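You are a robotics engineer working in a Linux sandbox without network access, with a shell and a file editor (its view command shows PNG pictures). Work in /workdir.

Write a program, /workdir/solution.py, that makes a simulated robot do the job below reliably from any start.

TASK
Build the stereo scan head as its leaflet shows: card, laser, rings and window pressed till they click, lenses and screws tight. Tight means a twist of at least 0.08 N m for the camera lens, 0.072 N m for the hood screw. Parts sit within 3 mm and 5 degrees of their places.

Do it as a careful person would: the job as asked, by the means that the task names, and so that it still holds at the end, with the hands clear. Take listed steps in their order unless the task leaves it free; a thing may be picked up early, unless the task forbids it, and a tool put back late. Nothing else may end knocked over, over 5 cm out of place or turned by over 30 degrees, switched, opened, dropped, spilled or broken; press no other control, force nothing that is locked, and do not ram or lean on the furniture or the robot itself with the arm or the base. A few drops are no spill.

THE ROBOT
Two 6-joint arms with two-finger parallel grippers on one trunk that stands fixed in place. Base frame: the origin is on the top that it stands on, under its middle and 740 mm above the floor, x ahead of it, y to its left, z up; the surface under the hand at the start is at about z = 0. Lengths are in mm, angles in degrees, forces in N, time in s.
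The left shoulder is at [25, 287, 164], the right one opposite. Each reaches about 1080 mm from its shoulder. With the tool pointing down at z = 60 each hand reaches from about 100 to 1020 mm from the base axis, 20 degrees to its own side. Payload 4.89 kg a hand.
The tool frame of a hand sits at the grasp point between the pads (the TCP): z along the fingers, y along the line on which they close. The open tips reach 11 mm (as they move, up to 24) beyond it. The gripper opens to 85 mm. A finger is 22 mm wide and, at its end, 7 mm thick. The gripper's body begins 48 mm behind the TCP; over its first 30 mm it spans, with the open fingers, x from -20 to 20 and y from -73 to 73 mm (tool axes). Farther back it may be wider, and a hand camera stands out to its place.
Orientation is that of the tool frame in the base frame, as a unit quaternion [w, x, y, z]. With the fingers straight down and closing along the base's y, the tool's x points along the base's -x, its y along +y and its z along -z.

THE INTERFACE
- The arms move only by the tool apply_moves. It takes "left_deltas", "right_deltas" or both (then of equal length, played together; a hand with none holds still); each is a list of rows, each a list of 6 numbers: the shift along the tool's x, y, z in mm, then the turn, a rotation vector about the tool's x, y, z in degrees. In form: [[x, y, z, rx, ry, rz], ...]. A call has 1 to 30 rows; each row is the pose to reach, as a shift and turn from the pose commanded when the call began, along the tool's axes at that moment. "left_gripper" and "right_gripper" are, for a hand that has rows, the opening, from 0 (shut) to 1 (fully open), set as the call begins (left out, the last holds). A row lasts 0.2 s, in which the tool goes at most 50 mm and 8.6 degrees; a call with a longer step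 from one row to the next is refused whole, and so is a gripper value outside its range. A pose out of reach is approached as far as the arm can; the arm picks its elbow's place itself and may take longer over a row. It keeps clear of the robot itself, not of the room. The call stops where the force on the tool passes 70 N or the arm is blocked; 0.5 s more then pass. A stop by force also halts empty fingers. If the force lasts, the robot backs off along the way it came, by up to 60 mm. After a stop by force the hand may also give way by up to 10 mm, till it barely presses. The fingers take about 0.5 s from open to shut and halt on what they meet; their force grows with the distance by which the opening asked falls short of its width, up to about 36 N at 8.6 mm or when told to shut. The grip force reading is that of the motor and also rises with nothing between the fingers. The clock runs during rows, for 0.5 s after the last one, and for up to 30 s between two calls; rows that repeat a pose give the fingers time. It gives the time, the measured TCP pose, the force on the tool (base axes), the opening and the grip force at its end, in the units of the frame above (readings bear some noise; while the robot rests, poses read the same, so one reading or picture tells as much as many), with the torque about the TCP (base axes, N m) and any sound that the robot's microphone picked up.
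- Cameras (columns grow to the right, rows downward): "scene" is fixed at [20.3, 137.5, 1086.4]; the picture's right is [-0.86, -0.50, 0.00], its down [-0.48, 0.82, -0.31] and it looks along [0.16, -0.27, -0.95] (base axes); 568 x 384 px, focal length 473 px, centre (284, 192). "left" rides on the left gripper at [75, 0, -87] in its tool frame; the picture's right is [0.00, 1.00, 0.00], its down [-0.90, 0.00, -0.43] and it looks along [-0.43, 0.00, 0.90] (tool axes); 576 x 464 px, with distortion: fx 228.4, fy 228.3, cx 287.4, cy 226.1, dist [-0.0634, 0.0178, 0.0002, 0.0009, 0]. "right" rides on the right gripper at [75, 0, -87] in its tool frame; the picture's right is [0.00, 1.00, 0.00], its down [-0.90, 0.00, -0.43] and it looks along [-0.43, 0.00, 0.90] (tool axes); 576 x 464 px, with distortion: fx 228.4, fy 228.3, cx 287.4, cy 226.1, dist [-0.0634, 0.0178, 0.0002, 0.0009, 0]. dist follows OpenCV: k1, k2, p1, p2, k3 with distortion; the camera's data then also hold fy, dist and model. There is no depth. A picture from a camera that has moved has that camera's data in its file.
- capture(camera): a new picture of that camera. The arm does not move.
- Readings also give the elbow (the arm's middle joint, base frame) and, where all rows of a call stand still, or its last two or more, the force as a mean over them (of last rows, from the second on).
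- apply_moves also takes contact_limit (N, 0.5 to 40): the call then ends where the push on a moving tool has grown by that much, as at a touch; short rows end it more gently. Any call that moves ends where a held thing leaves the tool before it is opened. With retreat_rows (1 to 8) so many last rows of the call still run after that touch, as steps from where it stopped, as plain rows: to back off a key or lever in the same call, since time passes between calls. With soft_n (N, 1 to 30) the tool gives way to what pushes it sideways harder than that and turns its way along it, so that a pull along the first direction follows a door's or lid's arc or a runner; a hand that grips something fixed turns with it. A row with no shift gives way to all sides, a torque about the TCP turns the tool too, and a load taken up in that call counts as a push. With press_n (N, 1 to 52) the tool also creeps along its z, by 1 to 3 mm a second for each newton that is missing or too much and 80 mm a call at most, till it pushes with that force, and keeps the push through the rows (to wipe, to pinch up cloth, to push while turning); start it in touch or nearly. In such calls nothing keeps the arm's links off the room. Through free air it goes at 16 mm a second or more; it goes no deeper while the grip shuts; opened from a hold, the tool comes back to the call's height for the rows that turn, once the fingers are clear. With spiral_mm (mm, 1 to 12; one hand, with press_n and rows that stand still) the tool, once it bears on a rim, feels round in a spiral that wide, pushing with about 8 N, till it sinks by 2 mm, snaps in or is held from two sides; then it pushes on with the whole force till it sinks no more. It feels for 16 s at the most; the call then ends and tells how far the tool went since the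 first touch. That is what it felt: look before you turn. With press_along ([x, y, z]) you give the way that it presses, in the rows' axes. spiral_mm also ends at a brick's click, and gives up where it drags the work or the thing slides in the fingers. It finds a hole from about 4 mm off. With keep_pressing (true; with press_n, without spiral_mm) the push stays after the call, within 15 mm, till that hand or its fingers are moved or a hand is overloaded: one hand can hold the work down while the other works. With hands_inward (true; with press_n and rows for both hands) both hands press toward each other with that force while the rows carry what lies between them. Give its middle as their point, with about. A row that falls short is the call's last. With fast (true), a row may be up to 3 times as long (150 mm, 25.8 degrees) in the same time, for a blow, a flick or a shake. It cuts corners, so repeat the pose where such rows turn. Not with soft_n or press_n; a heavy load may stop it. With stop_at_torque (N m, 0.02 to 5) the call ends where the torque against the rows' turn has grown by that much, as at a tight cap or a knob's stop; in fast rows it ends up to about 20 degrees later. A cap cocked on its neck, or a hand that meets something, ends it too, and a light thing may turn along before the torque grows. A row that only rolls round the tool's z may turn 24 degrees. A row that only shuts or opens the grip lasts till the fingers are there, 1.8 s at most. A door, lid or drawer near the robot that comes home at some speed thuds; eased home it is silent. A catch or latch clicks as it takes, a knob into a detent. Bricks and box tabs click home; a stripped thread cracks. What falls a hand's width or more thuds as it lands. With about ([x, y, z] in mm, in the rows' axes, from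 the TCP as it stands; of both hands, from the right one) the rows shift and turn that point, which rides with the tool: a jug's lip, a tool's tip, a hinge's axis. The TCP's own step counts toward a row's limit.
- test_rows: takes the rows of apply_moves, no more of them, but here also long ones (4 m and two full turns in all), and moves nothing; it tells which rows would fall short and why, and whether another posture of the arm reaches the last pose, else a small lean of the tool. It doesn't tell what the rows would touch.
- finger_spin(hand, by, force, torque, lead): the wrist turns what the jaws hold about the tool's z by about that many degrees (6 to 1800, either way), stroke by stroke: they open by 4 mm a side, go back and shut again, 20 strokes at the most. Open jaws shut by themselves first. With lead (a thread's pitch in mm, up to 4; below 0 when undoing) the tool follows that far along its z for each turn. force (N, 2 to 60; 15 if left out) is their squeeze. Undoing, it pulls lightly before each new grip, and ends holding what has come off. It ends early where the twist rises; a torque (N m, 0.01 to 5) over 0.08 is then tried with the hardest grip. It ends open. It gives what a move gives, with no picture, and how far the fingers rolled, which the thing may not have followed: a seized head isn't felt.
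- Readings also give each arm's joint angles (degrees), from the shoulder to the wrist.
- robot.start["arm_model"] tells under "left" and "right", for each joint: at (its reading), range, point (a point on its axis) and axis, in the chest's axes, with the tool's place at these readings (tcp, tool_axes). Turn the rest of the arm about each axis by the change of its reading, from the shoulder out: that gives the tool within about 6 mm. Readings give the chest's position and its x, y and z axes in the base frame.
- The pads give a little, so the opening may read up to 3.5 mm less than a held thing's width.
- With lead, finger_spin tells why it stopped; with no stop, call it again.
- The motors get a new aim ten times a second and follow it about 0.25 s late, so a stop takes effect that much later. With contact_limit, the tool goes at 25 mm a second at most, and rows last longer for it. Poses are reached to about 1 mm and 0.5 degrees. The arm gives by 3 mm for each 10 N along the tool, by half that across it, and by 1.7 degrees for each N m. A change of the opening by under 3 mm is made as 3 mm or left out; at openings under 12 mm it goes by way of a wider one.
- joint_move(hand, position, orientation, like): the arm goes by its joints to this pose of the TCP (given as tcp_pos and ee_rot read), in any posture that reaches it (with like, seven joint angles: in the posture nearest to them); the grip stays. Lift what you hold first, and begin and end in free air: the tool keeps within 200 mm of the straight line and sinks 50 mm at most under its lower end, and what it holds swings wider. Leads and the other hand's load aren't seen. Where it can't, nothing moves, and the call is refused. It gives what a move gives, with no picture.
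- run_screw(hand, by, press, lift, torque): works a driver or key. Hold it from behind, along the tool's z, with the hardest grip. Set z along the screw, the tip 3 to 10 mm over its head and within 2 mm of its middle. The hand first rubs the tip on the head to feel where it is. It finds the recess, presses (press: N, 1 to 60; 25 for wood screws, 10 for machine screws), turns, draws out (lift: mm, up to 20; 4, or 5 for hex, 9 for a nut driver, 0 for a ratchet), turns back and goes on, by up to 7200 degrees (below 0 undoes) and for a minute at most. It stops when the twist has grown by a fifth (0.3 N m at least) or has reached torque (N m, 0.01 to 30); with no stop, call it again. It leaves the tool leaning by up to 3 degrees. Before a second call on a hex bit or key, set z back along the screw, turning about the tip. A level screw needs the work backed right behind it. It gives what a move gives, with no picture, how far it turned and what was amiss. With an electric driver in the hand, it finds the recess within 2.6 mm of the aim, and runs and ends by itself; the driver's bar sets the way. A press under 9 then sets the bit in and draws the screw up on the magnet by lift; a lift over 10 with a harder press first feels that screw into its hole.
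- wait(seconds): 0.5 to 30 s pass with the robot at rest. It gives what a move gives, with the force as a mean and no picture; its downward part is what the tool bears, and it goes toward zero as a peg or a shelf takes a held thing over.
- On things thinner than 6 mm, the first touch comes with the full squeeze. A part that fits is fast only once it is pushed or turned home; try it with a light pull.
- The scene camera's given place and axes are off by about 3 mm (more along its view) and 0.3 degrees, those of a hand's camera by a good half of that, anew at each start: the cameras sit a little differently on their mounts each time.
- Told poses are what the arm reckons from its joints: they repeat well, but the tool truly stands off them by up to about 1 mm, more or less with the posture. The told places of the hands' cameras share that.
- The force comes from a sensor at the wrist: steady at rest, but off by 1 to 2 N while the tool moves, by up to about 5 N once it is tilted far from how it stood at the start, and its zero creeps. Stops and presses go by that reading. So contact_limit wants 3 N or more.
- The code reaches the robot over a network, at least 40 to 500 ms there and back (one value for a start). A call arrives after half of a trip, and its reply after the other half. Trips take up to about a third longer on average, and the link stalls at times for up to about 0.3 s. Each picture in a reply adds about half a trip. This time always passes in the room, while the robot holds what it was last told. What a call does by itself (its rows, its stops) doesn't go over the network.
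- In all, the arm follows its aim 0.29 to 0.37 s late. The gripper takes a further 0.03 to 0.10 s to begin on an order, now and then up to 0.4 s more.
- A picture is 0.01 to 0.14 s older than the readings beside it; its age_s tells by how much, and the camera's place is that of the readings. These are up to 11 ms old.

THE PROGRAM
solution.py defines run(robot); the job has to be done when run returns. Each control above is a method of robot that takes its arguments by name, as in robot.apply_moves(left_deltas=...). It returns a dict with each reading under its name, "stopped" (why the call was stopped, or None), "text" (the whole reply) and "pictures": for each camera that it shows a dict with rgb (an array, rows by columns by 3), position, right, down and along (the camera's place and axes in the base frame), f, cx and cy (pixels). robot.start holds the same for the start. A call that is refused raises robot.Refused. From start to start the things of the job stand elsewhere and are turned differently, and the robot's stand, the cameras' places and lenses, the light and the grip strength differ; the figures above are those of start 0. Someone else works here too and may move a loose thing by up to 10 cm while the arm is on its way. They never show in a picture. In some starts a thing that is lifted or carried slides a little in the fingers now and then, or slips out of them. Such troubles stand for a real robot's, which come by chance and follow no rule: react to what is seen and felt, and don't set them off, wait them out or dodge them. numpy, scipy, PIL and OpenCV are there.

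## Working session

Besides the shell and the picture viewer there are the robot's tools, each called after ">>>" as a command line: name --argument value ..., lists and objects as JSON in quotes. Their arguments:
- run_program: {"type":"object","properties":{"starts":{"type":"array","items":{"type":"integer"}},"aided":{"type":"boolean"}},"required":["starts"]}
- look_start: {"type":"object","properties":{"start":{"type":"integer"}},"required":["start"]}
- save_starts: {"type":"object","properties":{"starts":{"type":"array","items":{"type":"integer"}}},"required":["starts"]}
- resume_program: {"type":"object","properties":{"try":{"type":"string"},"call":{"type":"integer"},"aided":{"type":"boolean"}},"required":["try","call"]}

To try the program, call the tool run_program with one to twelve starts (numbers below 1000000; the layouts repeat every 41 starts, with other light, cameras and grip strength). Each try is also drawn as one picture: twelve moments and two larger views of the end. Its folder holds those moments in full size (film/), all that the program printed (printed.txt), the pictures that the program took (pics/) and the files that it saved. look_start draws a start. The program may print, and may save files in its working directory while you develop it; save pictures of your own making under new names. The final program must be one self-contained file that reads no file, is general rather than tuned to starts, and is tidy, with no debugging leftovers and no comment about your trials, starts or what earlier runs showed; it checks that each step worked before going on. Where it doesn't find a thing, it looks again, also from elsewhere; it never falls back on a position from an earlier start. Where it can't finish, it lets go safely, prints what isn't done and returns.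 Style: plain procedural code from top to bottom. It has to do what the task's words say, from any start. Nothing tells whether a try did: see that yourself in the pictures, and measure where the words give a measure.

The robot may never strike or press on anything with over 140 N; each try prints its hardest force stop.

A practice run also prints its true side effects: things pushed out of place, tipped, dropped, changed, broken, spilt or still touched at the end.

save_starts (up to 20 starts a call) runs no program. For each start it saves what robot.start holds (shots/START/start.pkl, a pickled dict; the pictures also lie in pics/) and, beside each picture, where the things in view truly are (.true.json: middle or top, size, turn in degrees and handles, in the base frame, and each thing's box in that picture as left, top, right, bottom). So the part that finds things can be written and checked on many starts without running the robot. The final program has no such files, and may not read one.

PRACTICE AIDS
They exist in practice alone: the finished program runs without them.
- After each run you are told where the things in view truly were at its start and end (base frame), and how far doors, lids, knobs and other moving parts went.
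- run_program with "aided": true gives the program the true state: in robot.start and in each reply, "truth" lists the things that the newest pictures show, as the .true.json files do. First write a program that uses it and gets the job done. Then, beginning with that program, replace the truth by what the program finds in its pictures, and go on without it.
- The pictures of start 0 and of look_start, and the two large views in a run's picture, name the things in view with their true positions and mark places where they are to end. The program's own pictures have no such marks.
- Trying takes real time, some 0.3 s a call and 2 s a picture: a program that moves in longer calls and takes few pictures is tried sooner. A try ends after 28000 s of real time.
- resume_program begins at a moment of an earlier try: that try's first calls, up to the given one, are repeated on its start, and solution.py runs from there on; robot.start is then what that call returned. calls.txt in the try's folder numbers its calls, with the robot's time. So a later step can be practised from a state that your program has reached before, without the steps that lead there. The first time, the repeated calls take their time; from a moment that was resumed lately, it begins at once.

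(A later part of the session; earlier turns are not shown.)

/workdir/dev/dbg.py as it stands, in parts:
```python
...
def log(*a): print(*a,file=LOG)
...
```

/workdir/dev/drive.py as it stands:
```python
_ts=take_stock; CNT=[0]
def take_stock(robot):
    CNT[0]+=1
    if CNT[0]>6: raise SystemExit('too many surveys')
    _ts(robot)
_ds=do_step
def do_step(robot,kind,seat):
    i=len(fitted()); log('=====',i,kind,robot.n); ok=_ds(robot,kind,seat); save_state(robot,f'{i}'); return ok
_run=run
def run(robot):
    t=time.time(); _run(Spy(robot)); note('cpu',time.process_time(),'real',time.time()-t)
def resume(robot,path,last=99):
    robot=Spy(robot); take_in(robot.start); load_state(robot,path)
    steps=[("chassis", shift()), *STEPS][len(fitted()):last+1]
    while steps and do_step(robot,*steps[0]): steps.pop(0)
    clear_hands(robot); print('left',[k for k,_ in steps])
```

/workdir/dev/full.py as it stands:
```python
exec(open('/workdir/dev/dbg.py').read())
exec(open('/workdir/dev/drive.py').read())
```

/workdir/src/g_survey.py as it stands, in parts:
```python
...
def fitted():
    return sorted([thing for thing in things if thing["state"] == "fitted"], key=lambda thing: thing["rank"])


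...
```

```bash
cd /workdir; cat solution.py | head -60; ls runs | tail -15; cat dev/rep dev/sm dev/lg dev/off.py dev/hv.py dev/ed.py dev/build
```

```text
exec(open('/workdir/dev/dbg.py').read())
def run(robot):
    robot=Spy(robot); take_in(robot.start)
    for h in HANDS: aim[h]=tool(h)
    hand=min(HANDS,key=lambda h:tool(h)[2,3]); pose=aim[hand]@turn(z=35); pose[2,3]+=0.3; aim[hand]=pose@turn(z=-35)
    G=hand+'_gripper'
    def tq(tag):
        log('  TQ',tag,now[hand+'_wrist_torque'],'F',now[hand+'_ft_force'],'w',opening(hand),'grip',now[hand+'_finger_force'],'at',untwist(inverse(pose)@tool(hand)).round(1),now['stopped'])
    def yaw(tag):
        robot.capture(camera=hand); take_in(robot.wait(seconds=0.5))
        m=[u for u in truth_list() if u['name']=='hood screw' and u['centre'][2]>30]
        h=[u for u in truth_list() if u['name']=='scan head hood']
        log('  YAW',tag,[(u['centre'],u['yaw']) for u in m+h])
    def opened(a=-35): roll(robot,hand,pose,a,2,**{G:0.2})
    def spin(tag,**k):
        opened(); r=take_in(robot.finger_spin(hand=hand,by=60.0,lead=0.01,**k)); aim[hand]=pose@turn(z=untwist(inverse(pose)@tool(hand))[5]); play(robot,hand,[aim[hand]]); log('  SPIN',tag,k,r['stopped']); yaw(tag)
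    def firm(tag,a,b,step,**k):
        opened(a); tq(tag+' open'); play(robot,hand,[aim[hand]]*2,**{G:0.0}); tq(tag+' shut')
        play(robot,hand,[pose@turn(z=x) for x in np.linspace(a,b,int(abs(b-a)/step)+1)[1:]],**k); tq(tag+' turned')
        take_in(robot.wait(seconds=0.5)); tq(tag+' +0.5'); take_in(robot.wait(seconds=2)); tq(tag+' +2')
        aim[hand]=pose@turn(z=untwist(inverse(pose)@tool(hand))[5])
        play(robot,hand,[aim[hand]]*2,**{G:0.2}); tq(tag+' reopened'); yaw(tag)
    yaw('first'); log(truth_list()[0])
    firm('slow',-20,20,4); firm('fast',-30,30,20); firm('small',-5,5,2)
    for t in (0.08,0.1,0.12,0.15): firm(f'stop{t}',-30,30,4,stop_at_torque=t)
    for t in (0.085,0.1,0.12,0.15): spin('hard',force=60,torque=t)
    firm('undo',30,-30,4); firm('undo',30,-30,4); firm('undo',30,-30,4)
    for i in range(3): firm('redo stop .05',-30,30,4,stop_at_torque=0.05)
    for i in range(4): firm('redo small',-5,10,2)
    firm('undo',30,-30,4); firm('undo',30,-30,4)
    for i in range(4): spin('redo hard',force=60,torque=0.1)
030_start5
030_start6
030_start7
030_start9
031_start0
031_start1
031_start11
031_start14
031_start2
031_start3
031_start5
031_start6
031_start7
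031_start9
032_start9
#!/bin/bash
# one line per step for each start of a run
for d in $(ls -d /workdir/runs/$1* | sort -V); do python3 - $d <<'PY'
import sys,re
L=open(sys.argv[1]+'/log.txt').read().split('\n'); out=[]; cur=None; t=0
for l in L:
    m=re.match(r'#\d+ ([\d.]+) ',l)
    if m: t=float(m[1])
    if l.startswith('====='): cur=dict(k=l.split()[2][:3],t=t,p=0,x=''); out.append(cur)
    if cur is None: continue
    cur['e']=t
    if '> probe' in l: cur['p']+=1
    if '> TROUBLE' in l: cur['x']+='!'
    if '> SLID' in l: cur['x']+='s'
    if 'passed its limit' in l or 'blocked' in l: cur['x']+='F'
    if 'out of reach' in l: cur['x']+='R'
    if '> stiff' in l: cur['x']+='q'
    if 'by look_round' in l and cur['k']!='cha': cur['x']+='l'
def sq(x): return ''.join(c+(str(x.count(c)) if x.count(c)>1 else '') for c in dict.fromkeys(x))
print(sys.argv[1].split('/')[-1][4:],*[f"{c['k']}{c['e']-c['t']:.0f}"+(f"p{c['p']}" if c['p']>1 else '')+sq(c['x']) for c in out],*[l.split('real')[1] for l in L if '> cpu' in l])
PY
done
#!/bin/bash
# short summary of a run: notes only.  usage: sm RUN [exclude-regex] [width]
d=$(ls -d /workdir/runs/$1 2>/dev/null || ls -d /workdir/runs/$1* | tail -1)
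grep -E "^(  >|  TRUE|=====|.*STOP:[^s])" $d/log.txt | grep -Ev "> found|finger_spin|${2:-zzzz}" | sed 's/[| ]*stops so far: [0-9]*, the hardest at [0-9]* N//; s/left_mean force[^|]*| right_mean force: \[[^]]*\]//; s/apply_moves //; s/_deltas//; s/  */ /g; s/ off in tool axes//' | cut -c1-${3:-150}
#!/bin/bash
d=$(ls -d /workdir/runs/$1 2>/dev/null || ls -d /workdir/runs/$1* | tail -1)
sed 's/[| ]*stops so far: [0-9]*, the hardest at [0-9]* N//; s/left_mean force[^|]*| right_mean force: \[[^]]*\]//; s/apply_moves //; s/_deltas//; s/: the force on the tool changed by as much as was asked; the commanded.*/ TOUCH/; s/STOP:stopped in row.*//' $d/log.txt | cut -c1-${2:-240}
"""offline: load a saved state"""
exec(open('/workdir/dev/lib.py').read())
def note(*a): print('  >',*[np.round(x,2) if isinstance(x,(float,np.floating,np.ndarray)) else x for x in a])
def put(h,T,w=40):
    q=solve_arm(h,T) if T.ndim==2 else T; T=place_arm(h,q)[0][0]
    x,y,z,ww=Rotation.from_matrix(T[:3,:3]).as_quat(); now.update({h+'_tcp_pos':T[:3,3],h+'_ee_rot':[ww,x,y,z],h+'_joint angles':np.insert(q,2,0),h+'_width':w}); aim[h]=T
def state(run,tag):
    d=pickle.load(open(sorted(glob.glob(f'/workdir/runs/{run}*'),key=len)[0]+f'/state_{tag}.pkl','rb')); things[:]=d['things']; mount.update(d['mount']); bench.update(d['bench'])
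    for h in HANDS: held[h]=None if d['held'][h] is None else things[d['held'][h]]; put(h,d['aim'][h] if solve_arm(h,d['aim'][h]) is not None else PARKS[0])
    if fitted(): add_to_head(fitted()[-1],fitted()[-1]['seat'])
def why(hand,pose,width,skip=()):
    q=solve_arm(hand,pose)
    if q is None: return 'no ik'
    c,r,l=arm_balls(hand,q,width); pad=r+np.where(np.arange(len(r))<l,6,np.clip(r-8,0,4)); out={}
    for t in standing(*skip): out[t['kind']]=min(out.get(t['kind'],999),min((distance_to(s,carry(inverse(t['pose']),c[0,3:]))-pad[3:]).min() for s in MODELS[t['kind']]['solids']))
    d=clutter_distance(c[0,3:])-pad[3:]; out['clutter@'+str(c[0,3+d.argmin()].round())]=d.min(); out['total']=room(hand,[pose],width,skip=skip)
    return q.round(),[(k,round(v,1)) for k,v in sorted(out.items(),key=lambda kv:kv[1])[:3]]
exec(open('/workdir/dev/lib.py').read())
def restore(s):
    mount.update(s['mount']); things[:]=[dict(t) for t in s['things']]
    F=fitted()
    if F: add_to_head(F[-1],F[-1]['seat'])
def true_head(s):
    t=[u for u in s['truth'] if u['name'] in('scan head chassis',)]
    return t and (t[0]['centre'][:2],t[0]['yaw'])
if __name__=='__main__':
    ims=[]
    for s in lsh(sys.argv[1]):
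        if s['by']=='line_up' and (len(sys.argv)<3 or str(s['n']) in sys.argv[2].split(',')):
            restore(s); pose,share,count=fit(MODELS['head'],head_pose(),[s],(3,3,0,0,0,2),reaches=(7,4,2.5,2),screens=s['load'])
            print(s['n'],round(share,2),count,pose[:2,3],round(heading(pose[:3,0]),1),true_head(s))
            ims.append(overlay(s,[(MODELS['head'],pose)],s=2,half=(150,170),screens=s['load']))
    grid(ims[:6],3)
import sys
def ed(name,*pairs):
    p='/workdir/src/'+name; s=open(p).read()
    for a,b in zip(pairs[::2],pairs[1::2]):
        assert s.count(a)==1,(name,s.count(a),a); s=s.replace(a,b)
    open(p,'w').write(s)
def defn(name,fn,text):
    """replace (or delete) a top-level function"""
    import re
    p='/workdir/src/'+name; s=open(p).read()
    m=re.search(r'^def '+fn+r'\(.*?(?=^\S|\Z)',s,re.S|re.M)
    m=re.search(r'^def '+fn+r'\(.*\n(?:(?:[ \t].*)?\n)*',s,re.M); assert m,fn
    tail=s[m.end():]
    open(p,'w').write(s[:m.start()]+(text.strip('\n')+'\n'+('\n\n' if tail else '') if text.strip() else '')+tail)
#!/usr/bin/env python3
"""build the self-contained file from src/ -> path given (default /workdir/final.py)"""
import glob,re,sys
head=open('/workdir/dev/header.txt').read()
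text=''.join(open(f).read() for f in sorted(glob.glob('/workdir/src/*.py')) if 'a0_' not in f)
text=''.join(l for l in text.splitlines(True) if not re.match(r'\s*note\(',l))
out=sys.argv[1] if len(sys.argv)>1 else '/workdir/final.py'
open(out,'w').write(head+text); compile(head+text,out,'exec')
print(out,len((head+text).splitlines()),'lines; long:',sum(len(l)>130 for l in text.splitlines()))
```

```bash
cd /workdir; cat runs/032*/log.txt | cut -c1-260 | tail -75
```

```text
  TQ redo small turned [-0.18, 0.02, 0.03] F [0.2, 0.7, -0.1] w 8.8 grip 25.5 at [-0.1 -0.2 -0.   0.2 -0.1 10.1] None
#146 940.5 wait {'seconds': 0.5} l:[249.1, -130.1, 73.9] F[-0.2, 1.2, 0.5] w8.8 r:[17.2, -579.7, 726.3] F[1.2, 0.4, 0.1] w16.1 left_mean force: [-0.13, 0.79, 0.17] | right_mean force: [1.11, 0.37, 0.15] 
  TQ redo small +0.5 [-0.17, 0.01, -0.01] F [-0.2, 1.2, 0.5] w 8.8 grip 25.6 at [-0.  -0.2 -0.   0.2 -0.1 10.2] None
#147 943.2 wait {'seconds': 2} l:[249.1, -130.1, 73.9] F[-0.1, 0.9, 0.0] w8.8 r:[17.2, -579.7, 726.3] F[1.3, 0.3, 0.1] w16.1 left_mean force: [-0.14, 1.03, 0.14] | right_mean force: [1.1, 0.4, 0.16] 
  TQ redo small +2 [-0.12, 0.0, -0.02] F [-0.1, 0.9, 0.0] w 8.8 grip 25.6 at [-0.  -0.2 -0.   0.2 -0.1 10.2] None
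#148 944.6 apply_moves {'left_deltas': 2, 'left_gripper': 0.2} l:[249.1, -130.1, 73.8] F[-0.3, 0.6, 0.1] w17.6 left_mean force: [-0.21, 0.76, 0.07] | right_mean force: [1.04, 0.39, 0.21] 
  TQ redo small reopened [-0.15, 0.01, -0.03] F [-0.3, 0.6, 0.1] w 17.6 grip 0.1 at [-0.  -0.2  0.1  0.2 -0.1 10.2] None
#150 946.1 wait {'seconds': 0.5} l:[249.1, -130.1, 73.8] F[-0.3, 0.7, -0.1] w17.6 r:[17.2, -579.7, 726.3] F[0.9, 0.3, -0.2] w16.1 left_mean force: [-0.21, 0.64, 0.0] | right_mean force: [1.0, 0.45, 0.2] 
  YAW redo small [([249.0, -131.0, 40.0], -34.0), ([252.0, -26.0, 31.0], -92.0)]
#151 947.5 apply_moves {'left_deltas': 3, 'left_gripper': 0.2} l:[249.0, -130.1, 73.8] F[0.4, 0.7, -0.1] w17.6  
  TQ redo small open [-0.18, 0.09, -0.02] F [0.4, 0.7, -0.1] w 17.6 grip 0.0 at [-0.  -0.3  0.1  0.2 -0.1 -5. ] None
#152 948.9 apply_moves {'left_deltas': 2, 'left_gripper': 0.0} l:[249.0, -130.1, 73.8] F[0.5, 0.3, 0.1] w8.8 left_mean force: [0.33, 0.53, 0.11] | right_mean force: [1.06, 0.49, 0.24] 
  TQ redo small shut [-0.12, 0.13, -0.03] F [0.5, 0.3, 0.1] w 8.8 grip 26.0 at [-0.  -0.3  0.1  0.2 -0.1 -5. ] None
#153 951.2 apply_moves {'left_deltas': 7} l:[249.1, -130.0, 73.9] F[0.3, 0.3, 0.1] w8.8  
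  TQ redo small turned [-0.14, 0.06, 0.07] F [0.3, 0.3, 0.1] w 8.8 grip 26.0 at [ 0.1 -0.2 -0.   0.2 -0.1  9.6] None
#154 952.3 wait {'seconds': 0.5} l:[249.1, -130.0, 73.9] F[0.8, 0.5, 0.1] w8.8 r:[17.2, -579.7, 726.3] F[0.9, 0.6, 0.0] w16.1 left_mean force: [0.28, 0.53, 0.21] | right_mean force: [1.04, 0.54, 0.31] 
  TQ redo small +0.5 [-0.11, 0.09, 0.02] F [0.8, 0.5, 0.1] w 8.8 grip 25.6 at [ 0.1 -0.2 -0.   0.2 -0.1  9.9] None
#155 955.0 wait {'seconds': 2} l:[249.1, -130.0, 73.9] F[0.4, 0.5, 0.1] w8.8 r:[17.2, -579.7, 726.3] F[1.3, 0.4, 0.2] w16.1 left_mean force: [0.3, 0.57, 0.2] | right_mean force: [1.03, 0.54, 0.3] 
  TQ redo small +2 [-0.12, 0.06, 0.01] F [0.4, 0.5, 0.1] w 8.8 grip 26.0 at [ 0.1 -0.2 -0.   0.2 -0.1  9.9] None
#156 956.4 apply_moves {'left_deltas': 2, 'left_gripper': 0.2} l:[249.1, -130.0, 73.8] F[-0.2, 0.0, 0.4] w17.6 left_mean force: [0.02, 0.24, 0.28] | right_mean force: [1.01, 0.49, 0.35] 
  TQ redo small reopened [-0.07, 0.02, -0.02] F [-0.2, 0.0, 0.4] w 17.6 grip 0.1 at [ 0.1 -0.2  0.1  0.2 -0.1  9.9] None
#158 957.9 wait {'seconds': 0.5} l:[249.1, -130.0, 73.8] F[-0.1, 0.1, 0.3] w17.6 r:[17.2, -579.7, 726.3] F[1.0, 0.3, 0.1] w16.1 left_mean force: [-0.03, 0.2, 0.27] | right_mean force: [0.99, 0.52, 0.33] 
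  YAW redo small [([249.0, -131.0, 40.0], -35.0), ([252.0, -26.0, 31.0], -92.0)]
#159 959.3 apply_moves {'left_deltas': 3, 'left_gripper': 0.2} l:[249.1, -130.0, 73.8] F[-0.4, 0.3, 0.0] w17.6  
  TQ undo open [-0.11, -0.05, -0.01] F [-0.4, 0.3, 0.0] w 17.6 grip 0.0 at [ 0.1 -0.2  0.1  0.2 -0.1 29.9] None
#160 960.7 apply_moves {'left_deltas': 2, 'left_gripper': 0.0} l:[249.0, -130.0, 73.9] F[-0.4, 0.9, 0.3] w8.8 left_mean force: [-0.19, 0.77, 0.3] | right_mean force: [0.94, 0.49, 0.35] 
  TQ undo shut [-0.16, 0.02, -0.01] F [-0.4, 0.9, 0.3] w 8.8 grip 25.8 at [ 0.1 -0.3 -0.   0.2 -0.1 29.9] None
#161 964.6 apply_moves {'left_deltas': 15} l:[248.7, -130.0, 73.9] F[0.1, 1.2, 0.3] w8.8  
  TQ undo turned [-0.17, 0.09, -0.03] F [0.1, 1.2, 0.3] w 8.8 grip 26.3 at [  0.1  -0.6  -0.    0.2  -0.  -30. ] None
#162 965.7 wait {'seconds': 0.5} l:[248.7, -130.0, 74.0] F[0.2, 0.3, -0.3] w8.8 r:[17.2, -579.7, 726.3] F[1.0, 0.5, 0.3] w16.1 left_mean force: [0.21, 0.43, -0.26] | right_mean force: [0.99, 0.44, 0.36] 
  TQ undo +0.5 [-0.07, 0.08, -0.01] F [0.2, 0.3, -0.3] w 8.8 grip 25.7 at [  0.1  -0.6  -0.1   0.2  -0.  -30. ] None
#163 968.4 wait {'seconds': 2} l:[248.7, -130.1, 73.9] F[0.4, 0.1, -0.4] w8.8 r:[17.2, -579.7, 726.3] F[1.0, 0.4, 0.5] w16.1 left_mean force: [0.32, 0.31, -0.3] | right_mean force: [1.01, 0.42, 0.37] 
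  TQ undo +2 [-0.08, 0.1, -0.02] F [0.4, 0.1, -0.4] w 8.8 grip 26.0 at [ -0.   -0.6  -0.    0.2  -0.  -30. ] None
#164 969.8 apply_moves {'left_deltas': 2, 'left_gripper': 0.2} l:[248.7, -130.1, 73.9] F[0.2, 0.4, -0.5] w17.6 left_mean force: [0.29, 0.39, -0.55] | right_mean force: [1.03, 0.42, 0.38] 
  TQ undo reopened [-0.11, 0.06, -0.01] F [0.2, 0.4, -0.5] w 17.6 grip 0.1 at [ -0.   -0.6  -0.    0.2  -0.  -30. ] None
#166 971.2 wait {'seconds': 0.5} l:[248.7, -130.1, 73.9] F[0.4, 0.4, -0.8] w17.6 r:[17.2, -579.7, 726.3] F[1.0, 0.4, 0.3] w16.1 left_mean force: [0.3, 0.36, -0.61] | right_mean force: [1.03, 0.47, 0.36] 
  YAW undo [([248.0, -131.0, 40.0], 1.0), ([252.0, -26.0, 31.0], -92.0)]
#167 973.1 apply_moves {'left_deltas': 5, 'left_gripper': 0.2} l:[248.6, -130.1, 73.8] F[-0.4, -0.5, -0.3] w17.6  
  TQ undo open [0.0, -0.04, -0.02] F [-0.4, -0.5, -0.3] w 17.6 grip 0.0 at [-0.  -0.7  0.1  0.2 -0.1 29.9] None
#168 974.5 apply_moves {'left_deltas': 2, 'left_gripper': 0.0} l:[248.7, -130.1, 73.9] F[-0.2, -0.5, -0.1] w8.8 left_mean force: [-0.23, -0.57, -0.14] | right_mean force: [1.01, 0.45, 0.37] 
  TQ undo shut [-0.04, -0.02, -0.01] F [-0.2, -0.5, -0.1] w 8.8 grip 25.6 at [-0.  -0.6 -0.  -0.  -0.5 29.9] None
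#169 978.3 apply_moves {'left_deltas': 15} l:[249.0, -130.4, 74.1] F[0.3, -0.2, 0.2] w8.8  
  TQ undo turned [-0.04, 0.05, -0.03] F [0.3, -0.2, 0.2] w 8.8 grip 26.0 at [ -0.3  -0.3  -0.2  -0.1   0.2 -29.9] None
#170 979.5 wait {'seconds': 0.5} l:[249.0, -130.4, 74.1] F[0.2, -0.9, -0.2] w8.8 r:[17.2, -579.7, 726.3] F[0.9, 0.6, 0.4] w16.1 left_mean force: [-0.1, -0.1, 0.13] | right_mean force: [0.98, 0.62, 0.38] 
  TQ undo +0.5 [-0.07, 0.02, -0.03] F [0.2, -0.9, -0.2] w 8.8 grip 25.5 at [ -0.3  -0.3  -0.2   0.    0.2 -29.9] None
#171 982.2 wait {'seconds': 2} l:[249.0, -130.4, 74.1] F[0.0, -0.7, 0.2] w8.8 r:[17.2, -579.7, 726.3] F[0.8, 0.7, 0.1] w16.1 left_mean force: [-0.01, -0.29, 0.11] | right_mean force: [0.98, 0.67, 0.41] 
  TQ undo +2 [-0.04, -0.01, -0.02] F [0.0, -0.7, 0.2] w 8.8 grip 25.7 at [ -0.3  -0.3  -0.2   0.    0.2 -29.9] None
#172 983.6 apply_moves {'left_deltas': 2, 'left_gripper': 0.2} l:[249.0, -130.4, 74.0] F[0.3, 0.3, 0.0] w17.6 left_mean force: [0.15, -0.03, -0.04] | right_mean force: [0.96, 0.71, 0.43] 
  TQ undo reopened [-0.13, 0.07, -0.03] F [0.3, 0.3, 0.0] w 17.6 grip 0.1 at [ -0.3  -0.3  -0.1   0.    0.2 -29.9] None
#174 985.0 wait {'seconds': 0.5} l:[249.0, -130.5, 74.0] F[0.1, 0.0, 0.0] w17.6 r:[17.2, -579.7, 726.3] F[0.8, 0.7, 0.5] w16.1 left_mean force: [0.18, 0.08, -0.01] | right_mean force: [0.94, 0.71, 0.39] 
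  YAW undo [([249.0, -130.0, 40.0], 60.0), ([252.0, -26.0, 31.0], -92.0)]
#175 986.5 apply_moves {'left_deltas': 3, 'left_gripper': 0.2} l:[249.0, -130.4, 74.0] F[0.2, 0.4, -0.2] w17.6  
#176 993.1 finger_spin {'hand': 'left', 'by': 60.0, 'lead': 0.01, 'force': 60, 'torque': 0.1} l:[248.8, -130.4, 73.8] F[0.0, 0.9, 0.3] w14.3 left_mean force: [0.01, 1.02, 0.24] | right_mean force: [0.87, 0.67, 0.43] | fingers rolled: 60.0 | strokes: 1 
#177 994.2 apply_moves {'left_deltas': 1} l:[248.8, -130.4, 73.8] F[-0.2, 1.3, 0.1] w14.3 left_mean force: [0.0, 1.02, 0.2] | right_mean force: [0.81, 0.66, 0.4] 
  SPIN redo hard {'force': 60, 'torque': 0.1} None
#179 995.6 wait {'seconds': 0.5} l:[248.8, -130.4, 73.9] F[0.0, 0.9, 0.1] w14.3 r:[17.2, -579.7, 726.3] F[0.9, 0.7, 0.5] w16.1 left_mean force: [0.02, 1.04, 0.22] | right_mean force: [0.84, 0.65, 0.41] 
  YAW redo hard [([249.0, -130.0, 40.0], 0.0), ([252.0, -26.0, 31.0], -92.0)]
#180 997.4 apply_moves {'left_deltas': 5, 'left_gripper': 0.2} l:[249.6, -130.1, 73.7] F[-0.1, 0.6, -0.3] w17.6  
#181 1012.8 finger_spin {'hand': 'left', 'by': 60.0, 'lead': 0.01, 'force': 60, 'torque': 0.1} l:[249.5, -129.8, 73.9] F[0.1, 0.3, -0.4] w14.7 left_mean force: [0.05, 0.11, -0.39] | right_mean force: [0.84, 0.61, 0.45] | fingers rolled: 50.0 | strokes: 2 | sto
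#182 1013.9 apply_moves {'left_deltas': 1} l:[249.5, -129.8, 73.9] F[0.2, 0.0, -0.5] w14.7 left_mean force: [0.01, 0.09, -0.44] | right_mean force: [0.82, 0.58, 0.4] 
  SPIN redo hard {'force': 60, 'torque': 0.1} the twist at the wrist rose to the torque asked for
#184 1015.3 wait {'seconds': 0.5} l:[249.5, -129.8, 73.9] F[0.0, 0.1, -0.3] w14.7 r:[17.2, -579.7, 726.3] F[0.8, 0.8, 0.5] w16.1 left_mean force: [0.07, 0.07, -0.42] | right_mean force: [0.8, 0.61, 0.37] 
  YAW redo hard [([249.0, -130.0, 40.0], -34.0), ([253.0, -26.0, 31.0], -92.0)]
#185 1016.7 apply_moves {'left_deltas': 3, 'left_gripper': 0.2} l:[249.4, -129.8, 73.8] F[-0.2, 0.5, 0.0] w17.6  
#186 1033.0 finger_spin {'hand': 'left', 'by': 60.0, 'lead': 0.01, 'force': 60, 'torque': 0.1} l:[249.4, -129.8, 73.9] F[-0.1, -0.2, -0.5] w14.7 left_mean force: [0.07, -0.07, -0.47] | right_mean force: [0.71, 0.74, 0.34] | fingers rolled: 60.0 | strokes: 2 
#187 1034.1 apply_moves {'left_deltas': 1} l:[249.4, -129.8, 73.9] F[0.1, -0.1, -0.7] w14.7 left_mean force: [0.05, -0.08, -0.5] | right_mean force: [0.68, 0.78, 0.3] 
  SPIN redo hard {'force': 60, 'torque': 0.1} None
#189 1035.5 wait {'seconds': 0.5} l:[249.4, -129.8, 73.9] F[0.1, 0.0, -0.4] w14.7 r:[17.2, -579.7, 726.3] F[0.9, 0.7, 0.2] w16.1 left_mean force: [0.05, -0.05, -0.5] | right_mean force: [0.69, 0.74, 0.3] 
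  YAW redo hard [([249.0, -130.0, 40.0], -37.0), ([253.0, -26.0, 31.0], -92.0)]
#190 1037.4 apply_moves {'left_deltas': 5, 'left_gripper': 0.2} l:[249.4, -129.9, 73.7] F[0.1, 0.3, -0.3] w17.6  
#191 1055.1 finger_spin {'hand': 'left', 'by': 60.0, 'lead': 0.01, 'force': 60, 'torque': 0.1} l:[249.3, -129.9, 73.9] F[-0.3, 1.0, -0.4] w14.7 left_mean force: [-0.07, 1.05, -0.37] | right_mean force: [0.83, 0.74, 0.32] | fingers rolled: 60.0 | strokes: 3 
#192 1056.1 apply_moves {'left_deltas': 1} l:[249.3, -129.9, 73.9] F[-0.1, 1.2, 0.0] w14.7 left_mean force: [-0.12, 1.09, -0.32] | right_mean force: [0.85, 0.73, 0.32] 
  SPIN redo hard {'force': 60, 'torque': 0.1} None
#194 1057.6 wait {'seconds': 0.5} l:[249.3, -129.9, 73.9] F[-0.2, 1.2, -0.3] w14.7 r:[17.2, -579.7, 726.3] F[0.7, 0.7, 0.3] w16.1 left_mean force: [-0.13, 1.07, -0.31] | right_mean force: [0.81, 0.77, 0.36] 
  YAW redo hard [([249.0, -130.0, 40.0], -39.0), ([253.0, -26.0, 31.0], -92.0)]
```

```bash
cd /workdir; python3 - <<'E'
import re
p='dev/drive.py'; s=open(p).read()
s=s.replace("    i=len(fitted()); log(","    i=len(fitted()); log(")
s+='''_adv=advance; LIMIT=[2700]
def advance(robot,kind,seat):
    if now['clock']>LIMIT[0]: raise SystemExit('clock limit')
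    _adv(robot,kind,seat)
'''
s=s.replace("CNT[0]>6","CNT[0]>4 or now['clock']>LIMIT[0]")
open(p,'w').write(s)
E
cp dev/full.py solution.py
for d in runs/0{2[5-9],3[01]}_*; do [ -f $d/log.txt ] || continue; grep -H -B3 -E "TROUBLE the .* (slipped|slid)" $d/log.txt | grep -E "left the tool|TROUBLE" | sed 's/runs\///; s/\/log.txt//; s/apply_moves//; s/_deltas//; s/| stops so far.*STOP//' | cut -c1-230; done
```

```text
028_start1-#88 144.6  {'right': 5} r:[186.7, -75.9, 78.2] F[0.0, 0.4, 0.4] w0.0 stopped in row 5 (right hand): the held thing left the tool; the commanded pose is now the measured one STOP:stopped in row 5 (right hand): the held t
028_start1:  > TROUBLE the chassis slipped out of the right hand
028_start2-#279 468.4  {'left': 5} l:[200.2, -359.6, 59.5] F[-1.5, -0.8, -1.2] w0.0 stopped in row 5 (left hand): the held thing left the tool; the commanded pose is now the measured one STOP:stopped in row 5 (left hand): the held
028_start2:  > TROUBLE the laser slipped out of the left hand
030_start4-#90 163.8  {'left': 9} l:[346.4, -186.4, 106.9] F[-0.2, 0.7, -0.5] w0.0 head pan, tilt: [-4.8, 66.7] | stopped in row 5 (left hand): the held thing left the tool; the commanded pose is now the measured one STOP:stopped 
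030_start4:  > TROUBLE the card slipped out of the left hand
030_start6-#268 489.0  {'left': 24} l:[274.3, -170.7, 96.1] F[-0.8, -0.5, -0.1] w0.0 stopped in row 12 (left hand): the held thing left the tool; the commanded pose is now the measured one STOP:stopped in row 12 (left hand): the h
030_start6:  > TROUBLE the screw slipped out of the left hand
030_start7-#273 598.8  {'right': 5} r:[455.1, -319.7, 51.5] F[0.3, 0.9, -0.4] w0.0 stopped in row 3 (right hand): the held thing left the tool; the commanded pose is now the measured one STOP:stopped in row 3 (right hand): the hel
030_start7:  > TROUBLE the screw slipped out of the right hand
030_start7-#409 1050.2  {'right': 12} r:[431.4, -188.3, 100.8] F[-0.5, 1.6, 0.3] w0.0 heard: thud | stopped in row 6 (right hand): the held thing left the tool; the commanded pose is now the measured one STOP:stopped in row 6 (rig
030_start7:  > TROUBLE the screw slipped out of the right hand
030_start7-#638 1774.1  {'right': 4} r:[368.1, -73.6, 162.1] F[-0.5, 3.9, -2.4] w22.1 stopped in row 4 (right hand): the held thing left the tool; the commanded pose is now the measured one STOP:stopped in row 4 (right hand): the 
030_start7:  > TROUBLE the lens slipped out of the right hand
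031_start0-#90 165.4  {'left': 14} l:[360.9, -228.5, 137.5] F[-0.4, 0.7, -0.3] w0.0 stopped in row 6 (left hand): the held thing left the tool; the commanded pose is now the measured one STOP:stopped in row 6 (left hand): the held
031_start0:  > TROUBLE the card slipped out of the left hand
031_start14-#255 478.1  {'left': 5} l:[482.8, -287.8, 50.3] F[-1.2, -0.3, -0.3] w0.0 stopped in row 3 (left hand): the held thing left the tool; the commanded pose is now the measured one STOP:stopped in row 3 (left hand): the hel
031_start14:  > TROUBLE the screw slipped out of the left hand
031_start14-#538 1615.3  {'right': 30, 'contact_limit': 3.5} r:[311.3, -439.7, 115.6] F[-1.0, 0.5, -0.4] w0.0 stops so far: 1, the hardest at 70 N | stopped in row 10 (right hand): the held thing left the tool; the commanded pose 
031_start14:  > TROUBLE the screw slipped out of the right hand
031_start14-#787 2342.2  {'right': 1, 'right_gripper': 0.4823529411764706} r:[17.4, -578.8, 726.2] F[-1.0, 0.4, 0.1] w41.5 left_mean force: [-1.14, -0.25, -0.35] | right_mean force: [-1.06, 0.52, 0.13] :stopped in row 1 (left hand
031_start14:  > TROUBLE the lens slipped out of the left hand
031_start2-#846 2713.3  {'right': 5} r:[441.6, -409.8, 74.1] F[-1.0, 0.1, -0.1] w0.0 stopped in row 5 (right hand): the held thing left the tool; the commanded pose is now the measured one STOP:stopped in row 5 (right hand): the h
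031_start2:  > TROUBLE the screw slipped out of the right hand
031_start3:  > TROUBLE the screw slipped out of the right hand
031_start5-#354 788.6  {'left': 5} l:[451.5, -187.4, 48.6] F[-0.1, 0.3, 0.1] w0.0 stopped in row 3 (left hand): the held thing left the tool; the commanded pose is now the measured one STOP:stopped in row 3 (left hand): the held t
031_start5:  > TROUBLE the screw slipped out of the left hand
031_start6-#417 975.7  {'right': 20} r:[234.2, -87.4, 115.2] F[-0.6, -0.1, 0.0] w0.0 heard: thud | stopped in row 10 (right hand): the held thing left the tool; the commanded pose is now the measured one STOP:stopped in row 10 (ri
031_start6:  > TROUBLE the screw slipped out of the right hand
```

```bash
cd /workdir; dev/rep 030; dev/rep 031
```

```text
start0 cha117
start1 cha101
start2 cha117
start3 cha90
start4 cha136 car208!l3
start5 cha208 car137p12s sin69p2 las118p2 mod44s mod63p3 hoo178p6! scr1254p37s2q!17l3  3219.57
start6 cha134 car56p2 sin43s las77 mod54 mod38 hoo64l3 scr623s!  1857.37
start7 cha202 car63s2 sin41 las104p3s mod53 mod59 hoo50 scr447!l3q scr509!2l6sq len195q len174sF!20l3  3008.82
start9 cha114
start10 cha61
start11 cha153 car66s sin86 las85s2 mod62p2 mod44 hoo48 scr753p21!2l6s3 scr20!24  1864.38
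start13 cha122
start0 cha140 car445!l3
start1 cha556
start2 cha140 car50 sin32 las100 mod33 mod43 hoo86l3 scr2148p21!5l3 scr366p10!l3 len173 len181 rin42 rin44 win77  4798.25
start3 cha142 car60p2 sin43 las118 mod52 mod33 hoo43 scr316F!l3 scr16!35  1720.86
start5 cha161 car105p9 sin56 las255p7!l3 mod50 mod36 hoo106p7 scr5124p7!18l3
start6 cha134 car45 sin35 las64 mod47 mod32 hoo54l3 scr546p6 scr5872!18l3
start7 cha180 car58 sin42 las94p3 mod52p2 mod55 hoo47 scr499p21!l3 scr316p3 len186!2 len168 rin36 rin52 win48  2280.55
start9 cha143 car50 sin69l3 las96p3 mod45 mod33 hoo37 scr5645!18
start11 cha153 car60 sin75 las87p2 mod43 mod35 hoo45 scr1040!2 scr4674!17R3 len173 len117R8!2l3
start14 cha134 car68p5 sin42 las69 mod58p4 mod39 hoo41 scr1024p2!2l3F scr804p18!l6 len290!l6 len177 rin43 rin53 win64  3839.21
```

```bash
cd /workdir; for x in "031_start14 255" "031_start5 354" "030_start7 273" "031_start2 846"; do set -- $x; echo "== $x"; dev/lg $1 200 | grep -B9 "^#$2 " | cut -c1-200; done; echo; echo GOOD; for d in 031_start6 031_start7 031_start9; do dev/lg $d 200 | grep -A9 "> way screw" | grep -A3 -B1 "> short" | head -12; done
```

```text
== 031_start14 255
#248 466.2 {'left': 30} l:[582.6, -80.6, 433.5] F[-1.1, -0.5, 0.6] w21.2  
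#249 469.7 {'left': 13} l:[481.6, -287.0, 74.3] F[-1.1, -1.2, 0.4] w21.2  
#250 snap left by approach
  > close screw [0.79 0.76 0.79 0.76 0.3  0.28] 0.95 [ 0.15  1.05  1.24  0.84  0.   -0.1 ]
#251 471.2 {'left': 1} l:[483.2, -286.4, 66.7] F[-0.7, -1.1, 0.1] w21.2  
#252 473.6 {'left': 5, 'contact_limit': 5} l:[483.0, -286.8, 29.1] F[-1.0, -0.4, 0.3] w21.2  
#253 475.7 {'left': 7, 'contact_limit': 3} l:[483.0, -287.1, 23.9] F[-0.8, -0.7, 1.0] w21.2 stopped in row 7 (left hand) TOUCH
  > short -0.51
#254 476.9 {'left': 1, 'left_gripper': 0.0} l:[483.3, -287.3, 26.8] F[-1.7, -0.3, 4.9] w2.8  
#255 478.1 {'left': 5} l:[482.8, -287.8, 50.3] F[-1.2, -0.3, -0.3] w0.0 stopped in row 3 (left hand): the held thing left the tool; the commanded pose is now the measured one 
== 031_start5 354
#347 776.4 {'left': 1, 'left_gripper': 0.24705882352941178} l:[248.1, -38.8, 122.4] F[-0.2, 0.0, -0.3] w20.8  
#348 779.2 {'left': 9} l:[453.8, -186.8, 74.5] F[-0.4, 0.5, 0.4] w20.8  
#349 snap left by approach
  > close screw [0.84 0.71 0.83 0.82 0.72 0.72 0.5  0.12] 0.9 [ 0.13 -0.82  1.03  0.32  0.   -0.04]
#350 781.3 {'left': 1} l:[452.4, -187.3, 67.3] F[-0.2, 0.1, 0.5] w20.8  
#351 783.8 {'left': 5, 'contact_limit': 5} l:[452.4, -188.1, 29.1] F[0.2, 0.3, 0.6] w20.8  
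#352 785.9 {'left': 7, 'contact_limit': 3} l:[452.3, -188.1, 23.7] F[-0.3, 0.4, 1.0] w20.8 stopped in row 6 (left hand) TOUCH
  > short -0.71
#353 787.3 {'left': 1, 'left_gripper': 0.0} l:[452.9, -188.4, 25.6] F[0.5, 0.9, 4.0] w3.5  
#354 788.6 {'left': 5} l:[451.5, -187.4, 48.6] F[-0.1, 0.3, 0.1] w0.0 stopped in row 3 (left hand): the held thing left the tool; the commanded pose is now the measured one 
== 030_start7 273
#266 582.9 {'right': 22} r:[248.6, -802.7, 492.1] F[-0.4, 1.5, 0.0] w20.8  
#267 588.5 {'right': 23} r:[457.3, -321.5, 75.6] F[-0.7, 1.6, -0.2] w20.8  
#268 snap right by approach
  > close screw [0.76 0.65 0.81 0.66 0.37 0.35] 0.91 [ 0.27 -1.14  2.22 -0.66  0.    0.08]
#269 591.1 {'right': 1} r:[455.5, -319.1, 67.3] F[-0.6, 0.5, 0.2] w20.8  
#270 593.7 {'right': 5, 'contact_limit': 5} r:[455.4, -319.8, 29.7] F[0.4, 1.3, 0.3] w20.8  
#271 596.0 {'right': 7, 'contact_limit': 3} r:[456.0, -319.8, 24.0] F[0.0, 0.9, -0.3] w20.8 stopped in row 7 (right hand) TOUCH
  > short -0.42
#272 597.4 {'right': 1, 'right_gripper': 0.0} r:[456.3, -319.8, 25.4] F[-0.2, 0.8, 3.1] w4.0  
#273 598.8 {'right': 5} r:[455.1, -319.7, 51.5] F[0.3, 0.9, -0.4] w0.0 stopped in row 3 (right hand): the held thing left the tool; the commanded pose is now the measured one 
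== 031_start2 846
#839 2699.9 {'right': 21} r:[246.0, -801.5, 464.5] F[-1.2, -0.3, -0.1] w20.7  
#840 2704.5 {'right': 19} r:[441.4, -408.7, 74.8] F[-0.9, 0.1, 0.5] w20.7  
#841 snap right by approach
  > close screw [0.83 0.7  0.85 0.69 0.5  0.26] 0.95 [ 0.07  1.15  0.6  -1.79  0.    0.22]
#842 2706.1 {'right': 1} r:[440.3, -409.9, 66.7] F[-0.7, -0.3, 0.4] w20.7  
#843 2708.4 {'right': 5, 'contact_limit': 5} r:[440.6, -410.0, 30.2] F[-1.4, -0.3, 0.6] w20.7  
#844 2710.5 {'right': 7, 'contact_limit': 3} r:[441.2, -409.9, 24.0] F[-0.5, -0.4, 0.8] w20.7 stopped in row 7 (right hand) TOUCH
  > short -0.41
#845 2711.7 {'right': 1, 'right_gripper': 0.0} r:[441.2, -409.9, 24.1] F[-0.6, 0.0, 0.5] w4.0  
#846 2713.3 {'right': 5} r:[441.6, -409.8, 74.1] F[-1.0, 0.1, -0.1] w0.0 stopped in row 5 (right hand): the held thing left the tool; the commanded pose is now the measured one 

GOOD
#246 422.1 {'left': 7, 'contact_limit': 3} l:[175.3, -262.3, 24.1] F[-0.3, 0.2, 1.0] w20.7 stopped in row 7 (left hand) TOUCH
  > short -0.31
#247 423.2 {'left': 1, 'left_gripper': 0.0} l:[175.3, -262.3, 24.5] F[-0.1, -0.4, 1.6] w4.1  
--
  > way screw right 5.01 False 21 20.0
--
#413 968.8 {'right': 7, 'contact_limit': 3} r:[199.9, -144.0, 26.7] F[0.3, -0.5, 0.4] w20.7 stopped in row 6 (right hand) TOUCH
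  > short 0.04
#414 970.3 {'right': 1, 'right_gripper': 0.0} r:[199.8, -144.0, 26.7] F[0.4, -0.3, -0.4] w4.1  
--
  > way screw right 26.47 False 21 0.0
--
#270 549.7 {'right': 7, 'contact_limit': 3} r:[454.8, -319.4, 24.0] F[0.5, 1.1, 0.8] w20.8 stopped in row 7 (right hand) TOUCH
  > short -0.41
--
  > way screw left 52.42 True 25 0.0
#312 695.7 {'left': 1, 'left_gripper': 0.29411764705882354} l:[339.3, 20.3, 96.9] F[-0.1, -0.1, -0.3] w25.6  
--
#327 727.4 {'left': 7, 'contact_limit': 3} l:[338.2, 13.9, 24.5] F[0.3, -0.2, 1.0] w21.1 stopped in row 6 (left hand) TOUCH
  > short 0.09
#328 728.6 {'left': 1, 'left_gripper': 0.0} l:[338.1, 13.9, 25.1] F[-0.2, 0.3, 2.5] w3.6  
--
  > way screw left 51.71 True 25 0.0
--
#253 494.0 {'right': 7, 'contact_limit': 3} r:[25.2, -165.0, 24.1] F[0.7, 1.0, -0.3] w20.9 stopped in row 6 (right hand) TOUCH
  > short -0.31
```

```bash
cd /workdir; for x in "030_start6 268" "030_start7 409" "031_start6 417" "031_start14 538"; do set -- $x; echo "== $x"; dev/lg $1 200 | grep -B7 "^#$2 " | cut -c1-170; done; echo; for d in runs/03[01]*; do dev/lg $(basename $d) 200 | grep -A3 -B1 "> short" | grep -B2 -A1 -E "gripper': 0.0.* w[2-4]\.[0-9] " | grep -E "^#" | sed -E "s/.*\[[-0-9.]+, [-0-9.]+, ([-0-9.]+)\] F\[.*, .*, (.*)\] (w[0-9.]+).*/\1 F\2 \3/" | paste - - - | sed "s/^/$(basename $d) /"; done
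```

```text
== 030_start6 268
#264 482.0 {'left': 1, 'left_gripper': 0.0} l:[174.5, -262.0, 24.2] F[-0.2, 0.0, 0.4] w4.1  
#265 483.9 {'left': 5} l:[174.2, -262.1, 74.5] F[0.1, 0.0, 0.0] w4.1  
#266 snap left by take
  TRUE held screw off in tool axes [-0.2 -0.3  0.6] tilt 86 believed 83.1
  > grasp screw [0.34 0.37 0.08 0.26 0.12 0.26 0.58] 17 [ -0.57  -0.02  -0.16   0.   -10.49  -0.03]
  > SLID
#267 485.7 {'right': 1, 'right_gripper': 0.27058823529411763} r:[18.1, -580.2, 724.9] F[-0.5, -0.1, -0.4] w22.8  
#268 489.0 {'left': 24} l:[274.3, -170.7, 96.1] F[-0.8, -0.5, -0.1] w0.0 stopped in row 12 (left hand): the held thing left the tool; the commanded pose is now the measur
== 030_start7 409
#404 1038.2 {'right': 1, 'right_gripper': 0.0} r:[464.9, -313.9, 24.1] F[-0.8, 1.1, 0.9] w4.0  
#405 1040.2 {'right': 5} r:[463.6, -314.0, 74.8] F[-0.6, 0.7, -1.0] w4.0  
#406 snap right by take
  TRUE held screw off in tool axes [ 1.  -0.3  0.1] tilt 83 believed 83.0
  > grasp screw [0.08 0.   0.   0.   0.   0.   0.  ] 2 [ 0.  0.  0.  0. -0. -0.]
#407 1042.7 {'left': 1, 'left_gripper': 0.27058823529411763} l:[249.8, 8.9, 126.8] F[-0.4, -0.1, 0.3] w22.8  
#408 1047.8 {'left': 20} l:[436.8, 483.0, 467.4] F[-0.3, -0.5, -0.2] w22.8  
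#409 1050.2 {'right': 12} r:[431.4, -188.3, 100.8] F[-0.5, 1.6, 0.3] w0.0 heard: thud | stopped in row 6 (right hand): the held thing left the tool; the commanded pose is
== 031_start6 417
#411 964.9 {'right': 1} r:[189.7, -133.8, 66.6] F[0.8, -0.5, -0.7] w20.7  
#412 967.0 {'right': 5, 'contact_limit': 5} r:[199.1, -143.2, 31.9] F[0.4, -0.1, -0.6] w20.7  
#413 968.8 {'right': 7, 'contact_limit': 3} r:[199.9, -144.0, 26.7] F[0.3, -0.5, 0.4] w20.7 stopped in row 6 (right hand) TOUCH
  > short 0.04
#414 970.3 {'right': 1, 'right_gripper': 0.0} r:[199.8, -144.0, 26.7] F[0.4, -0.3, -0.4] w4.1  
#415 971.9 {'right': 5} r:[188.1, -132.7, 73.4] F[0.4, 0.0, -1.3] w4.1  
#416 973.2 {'left': 1, 'left_gripper': 0.27058823529411763} l:[438.3, 483.7, 465.1] F[-0.2, -0.7, -0.8] w22.8  
#417 975.7 {'right': 20} r:[234.2, -87.4, 115.2] F[-0.6, -0.1, 0.0] w0.0 heard: thud | stopped in row 10 (right hand): the held thing left the tool; the commanded pose is
== 031_start14 538
  > probe [-1.6  0. ] [-1.57 -0.66] 22.93
#536 1608.2 {'right': 30, 'contact_limit': 3.5} r:[312.4, -440.1, 96.3] F[-0.6, 0.0, 1.4] w8.8 | stopped in row 20 (right hand) TOUCH
  > touch 22.83
  > probe [ 0.4 -1.2] [ 0.73 -0.89] 22.83
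#537 1612.9 {'right': 30, 'contact_limit': 3.5} r:[313.0, -438.0, 96.5] F[-0.5, 0.3, 1.2] w8.8 | stopped in row 21 (right hand) TOUCH
  > touch 23.03
  > probe [0.4 0.8] [0.24 1.24] 23.03
#538 1615.3 {'right': 30, 'contact_limit': 3.5} r:[311.3, -439.7, 115.6] F[-1.0, 0.5, -0.4] w0.0 | stopped in row 10 (right hand): the held thing left the tool; the comma

030_start11 24.4 F0.1 w20.7	24.8 F0.4 w3.9	74.4 F-1.1 w3.9
030_start11 24.4 F0.5 w20.7	24.4 F0.5 w3.7	74.3 F-0.3 w3.7
030_start5 24.1 F0.0 w20.8	24.3 F-0.2 w4.0	74.6 F-1.7 w4.0
030_start5 23.7 F1.0 w20.8	23.7 F0.7 w4.0	74.4 F-0.4 w4.0
030_start6 24.1 F0.9 w20.7	24.2 F0.4 w4.1	74.5 F0.0 w4.1
030_start6 26.7 F0.1 w12.8	26.6 F0.0 w4.1	73.7 F-1.2 w4.1
030_start6 24.2 F0.4 w20.7	24.2 F0.4 w3.6	74.5 F-0.5 w3.6
030_start6 24.3 F0.5 w20.7	24.3 F0.6 w3.6	74.9 F-0.7 w3.6
030_start6 24.2 F0.8 w20.7	24.2 F0.7 w4.1	74.7 F-0.6 w4.1
030_start6 24.2 F1.1 w20.7	24.3 F0.3 w4.1	74.3 F-0.9 w4.1
030_start6 24.2 F0.8 w20.7	24.2 F0.5 w4.1	74.5 F-0.9 w4.1
030_start6 24.1 F0.9 w20.7	24.1 F0.2 w4.1	74.3 F-1.0 w4.1
030_start6 24.4 F0.6 w20.7	24.4 F0.3 w4.1	74.2 F-1.0 w4.1
030_start6 24.3 F0.4 w20.7	24.3 F0.2 w4.1	74.5 F-0.5 w4.1
030_start6 24.0 F0.5 w20.7	24.0 F0.4 w4.1	74.3 F-1.3 w4.1
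030_start6 24.2 F0.9 w20.7	24.2 F0.5 w3.6	74.4 F-0.4 w3.6
030_start7 24.0 F-0.3 w20.8	25.4 F3.1 w4.0	51.5 F-0.4 w0.0
030_start7 24.1 F-0.3 w20.8	24.1 F0.1 w3.6	74.4 F-0.1 w3.6
030_start7 23.9 F0.6 w20.8	24.1 F0.9 w4.0	74.8 F-1.0 w4.0
030_start7 24.4 F1.3 w20.8	24.6 F1.2 w4.0	74.4 F0.1 w4.0
031_start11 24.4 F0.7 w20.7	24.5 F0.2 w3.9	74.9 F0.2 w3.9
031_start11 27.0 F0.0 w20.7	27.9 F2.5 w3.9	72.8 F-0.7 w3.9
031_start11 26.8 F0.2 w20.7	27.8 F2.2 w3.7	73.5 F-0.5 w3.7
031_start11 27.0 F-0.1 w20.7	27.7 F2.1 w3.9	72.9 F-1.0 w3.9
031_start11 26.8 F0.1 w20.7	27.0 F0.6 w3.9	73.3 F-0.7 w3.9
031_start14 23.9 F1.0 w21.2	26.8 F4.9 w2.8	50.3 F-0.3 w0.0
031_start14 23.9 F1.0 w20.8	23.9 F0.7 w4.0	74.3 F-0.9 w4.0
031_start14 23.9 F0.7 w20.8	23.9 F0.4 w4.0	74.7 F-0.7 w4.0
031_start14 25.4 F0.4 w20.8	25.5 F0.9 w4.0	64.4 F0.1 w4.0
031_start14 23.9 F0.0 w20.8	24.0 F0.3 w4.0	74.3 F-1.2 w4.0
031_start14 24.2 F-0.3 w20.8	24.7 F1.0 w4.0	73.9 F-1.3 w4.0
031_start2 24.1 F1.0 w20.7	24.3 F0.4 w4.0	74.1 F-0.6 w4.0
031_start2 24.0 F1.3 w21.3	24.0 F0.3 w3.6	74.2 F-0.2 w3.6
031_start2 25.7 F0.8 w20.7	25.7 F0.4 w4.0	63.4 F-0.3 w4.0
031_start2 24.0 F0.8 w20.7	24.1 F0.5 w4.0	74.1 F-0.1 w0.0
031_start2 32.8 F0.5 w20.7	32.7 F0.7 w4.0	86.5 F-0.3 w4.0
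031_start3 24.2 F1.0 w20.9	25.3 F4.2 w4.0	28.7 F1.9 w0.0
031_start3 24.1 F1.0 w20.9	24.1 F0.3 w4.0	74.9 F-0.5 w4.0
031_start3 25.7 F1.9 w20.9	25.8 F0.8 w4.0	63.4 F-0.1 w4.0
031_start5 23.7 F1.0 w20.8	25.6 F4.0 w3.5	48.6 F0.1 w0.0
031_start5 24.0 F0.0 w21.2	24.2 F0.3 w4.0	74.5 F-1.4 w4.0
031_start6 24.1 F1.0 w20.7	24.5 F1.6 w4.1	74.5 F-0.2 w4.1
031_start6 26.7 F0.4 w20.7	26.7 F-0.4 w4.1	73.4 F-1.3 w4.1
031_start6 24.0 F0.5 w20.7	24.0 F0.3 w4.1	74.9 F-0.9 w4.1
031_start7 24.0 F0.8 w20.8	24.8 F1.9 w4.0	74.4 F-1.0 w3.6
031_start7 24.5 F1.0 w21.1	25.1 F2.5 w3.6	73.9 F-0.2 w3.6
031_start7 24.1 F0.7 w19.9	24.1 F0.5 w4.0	74.2 F-0.3 w4.0
031_start9 24.1 F-0.3 w20.9	24.2 F-0.4 w4.0	74.3 F-0.5 w4.0
```

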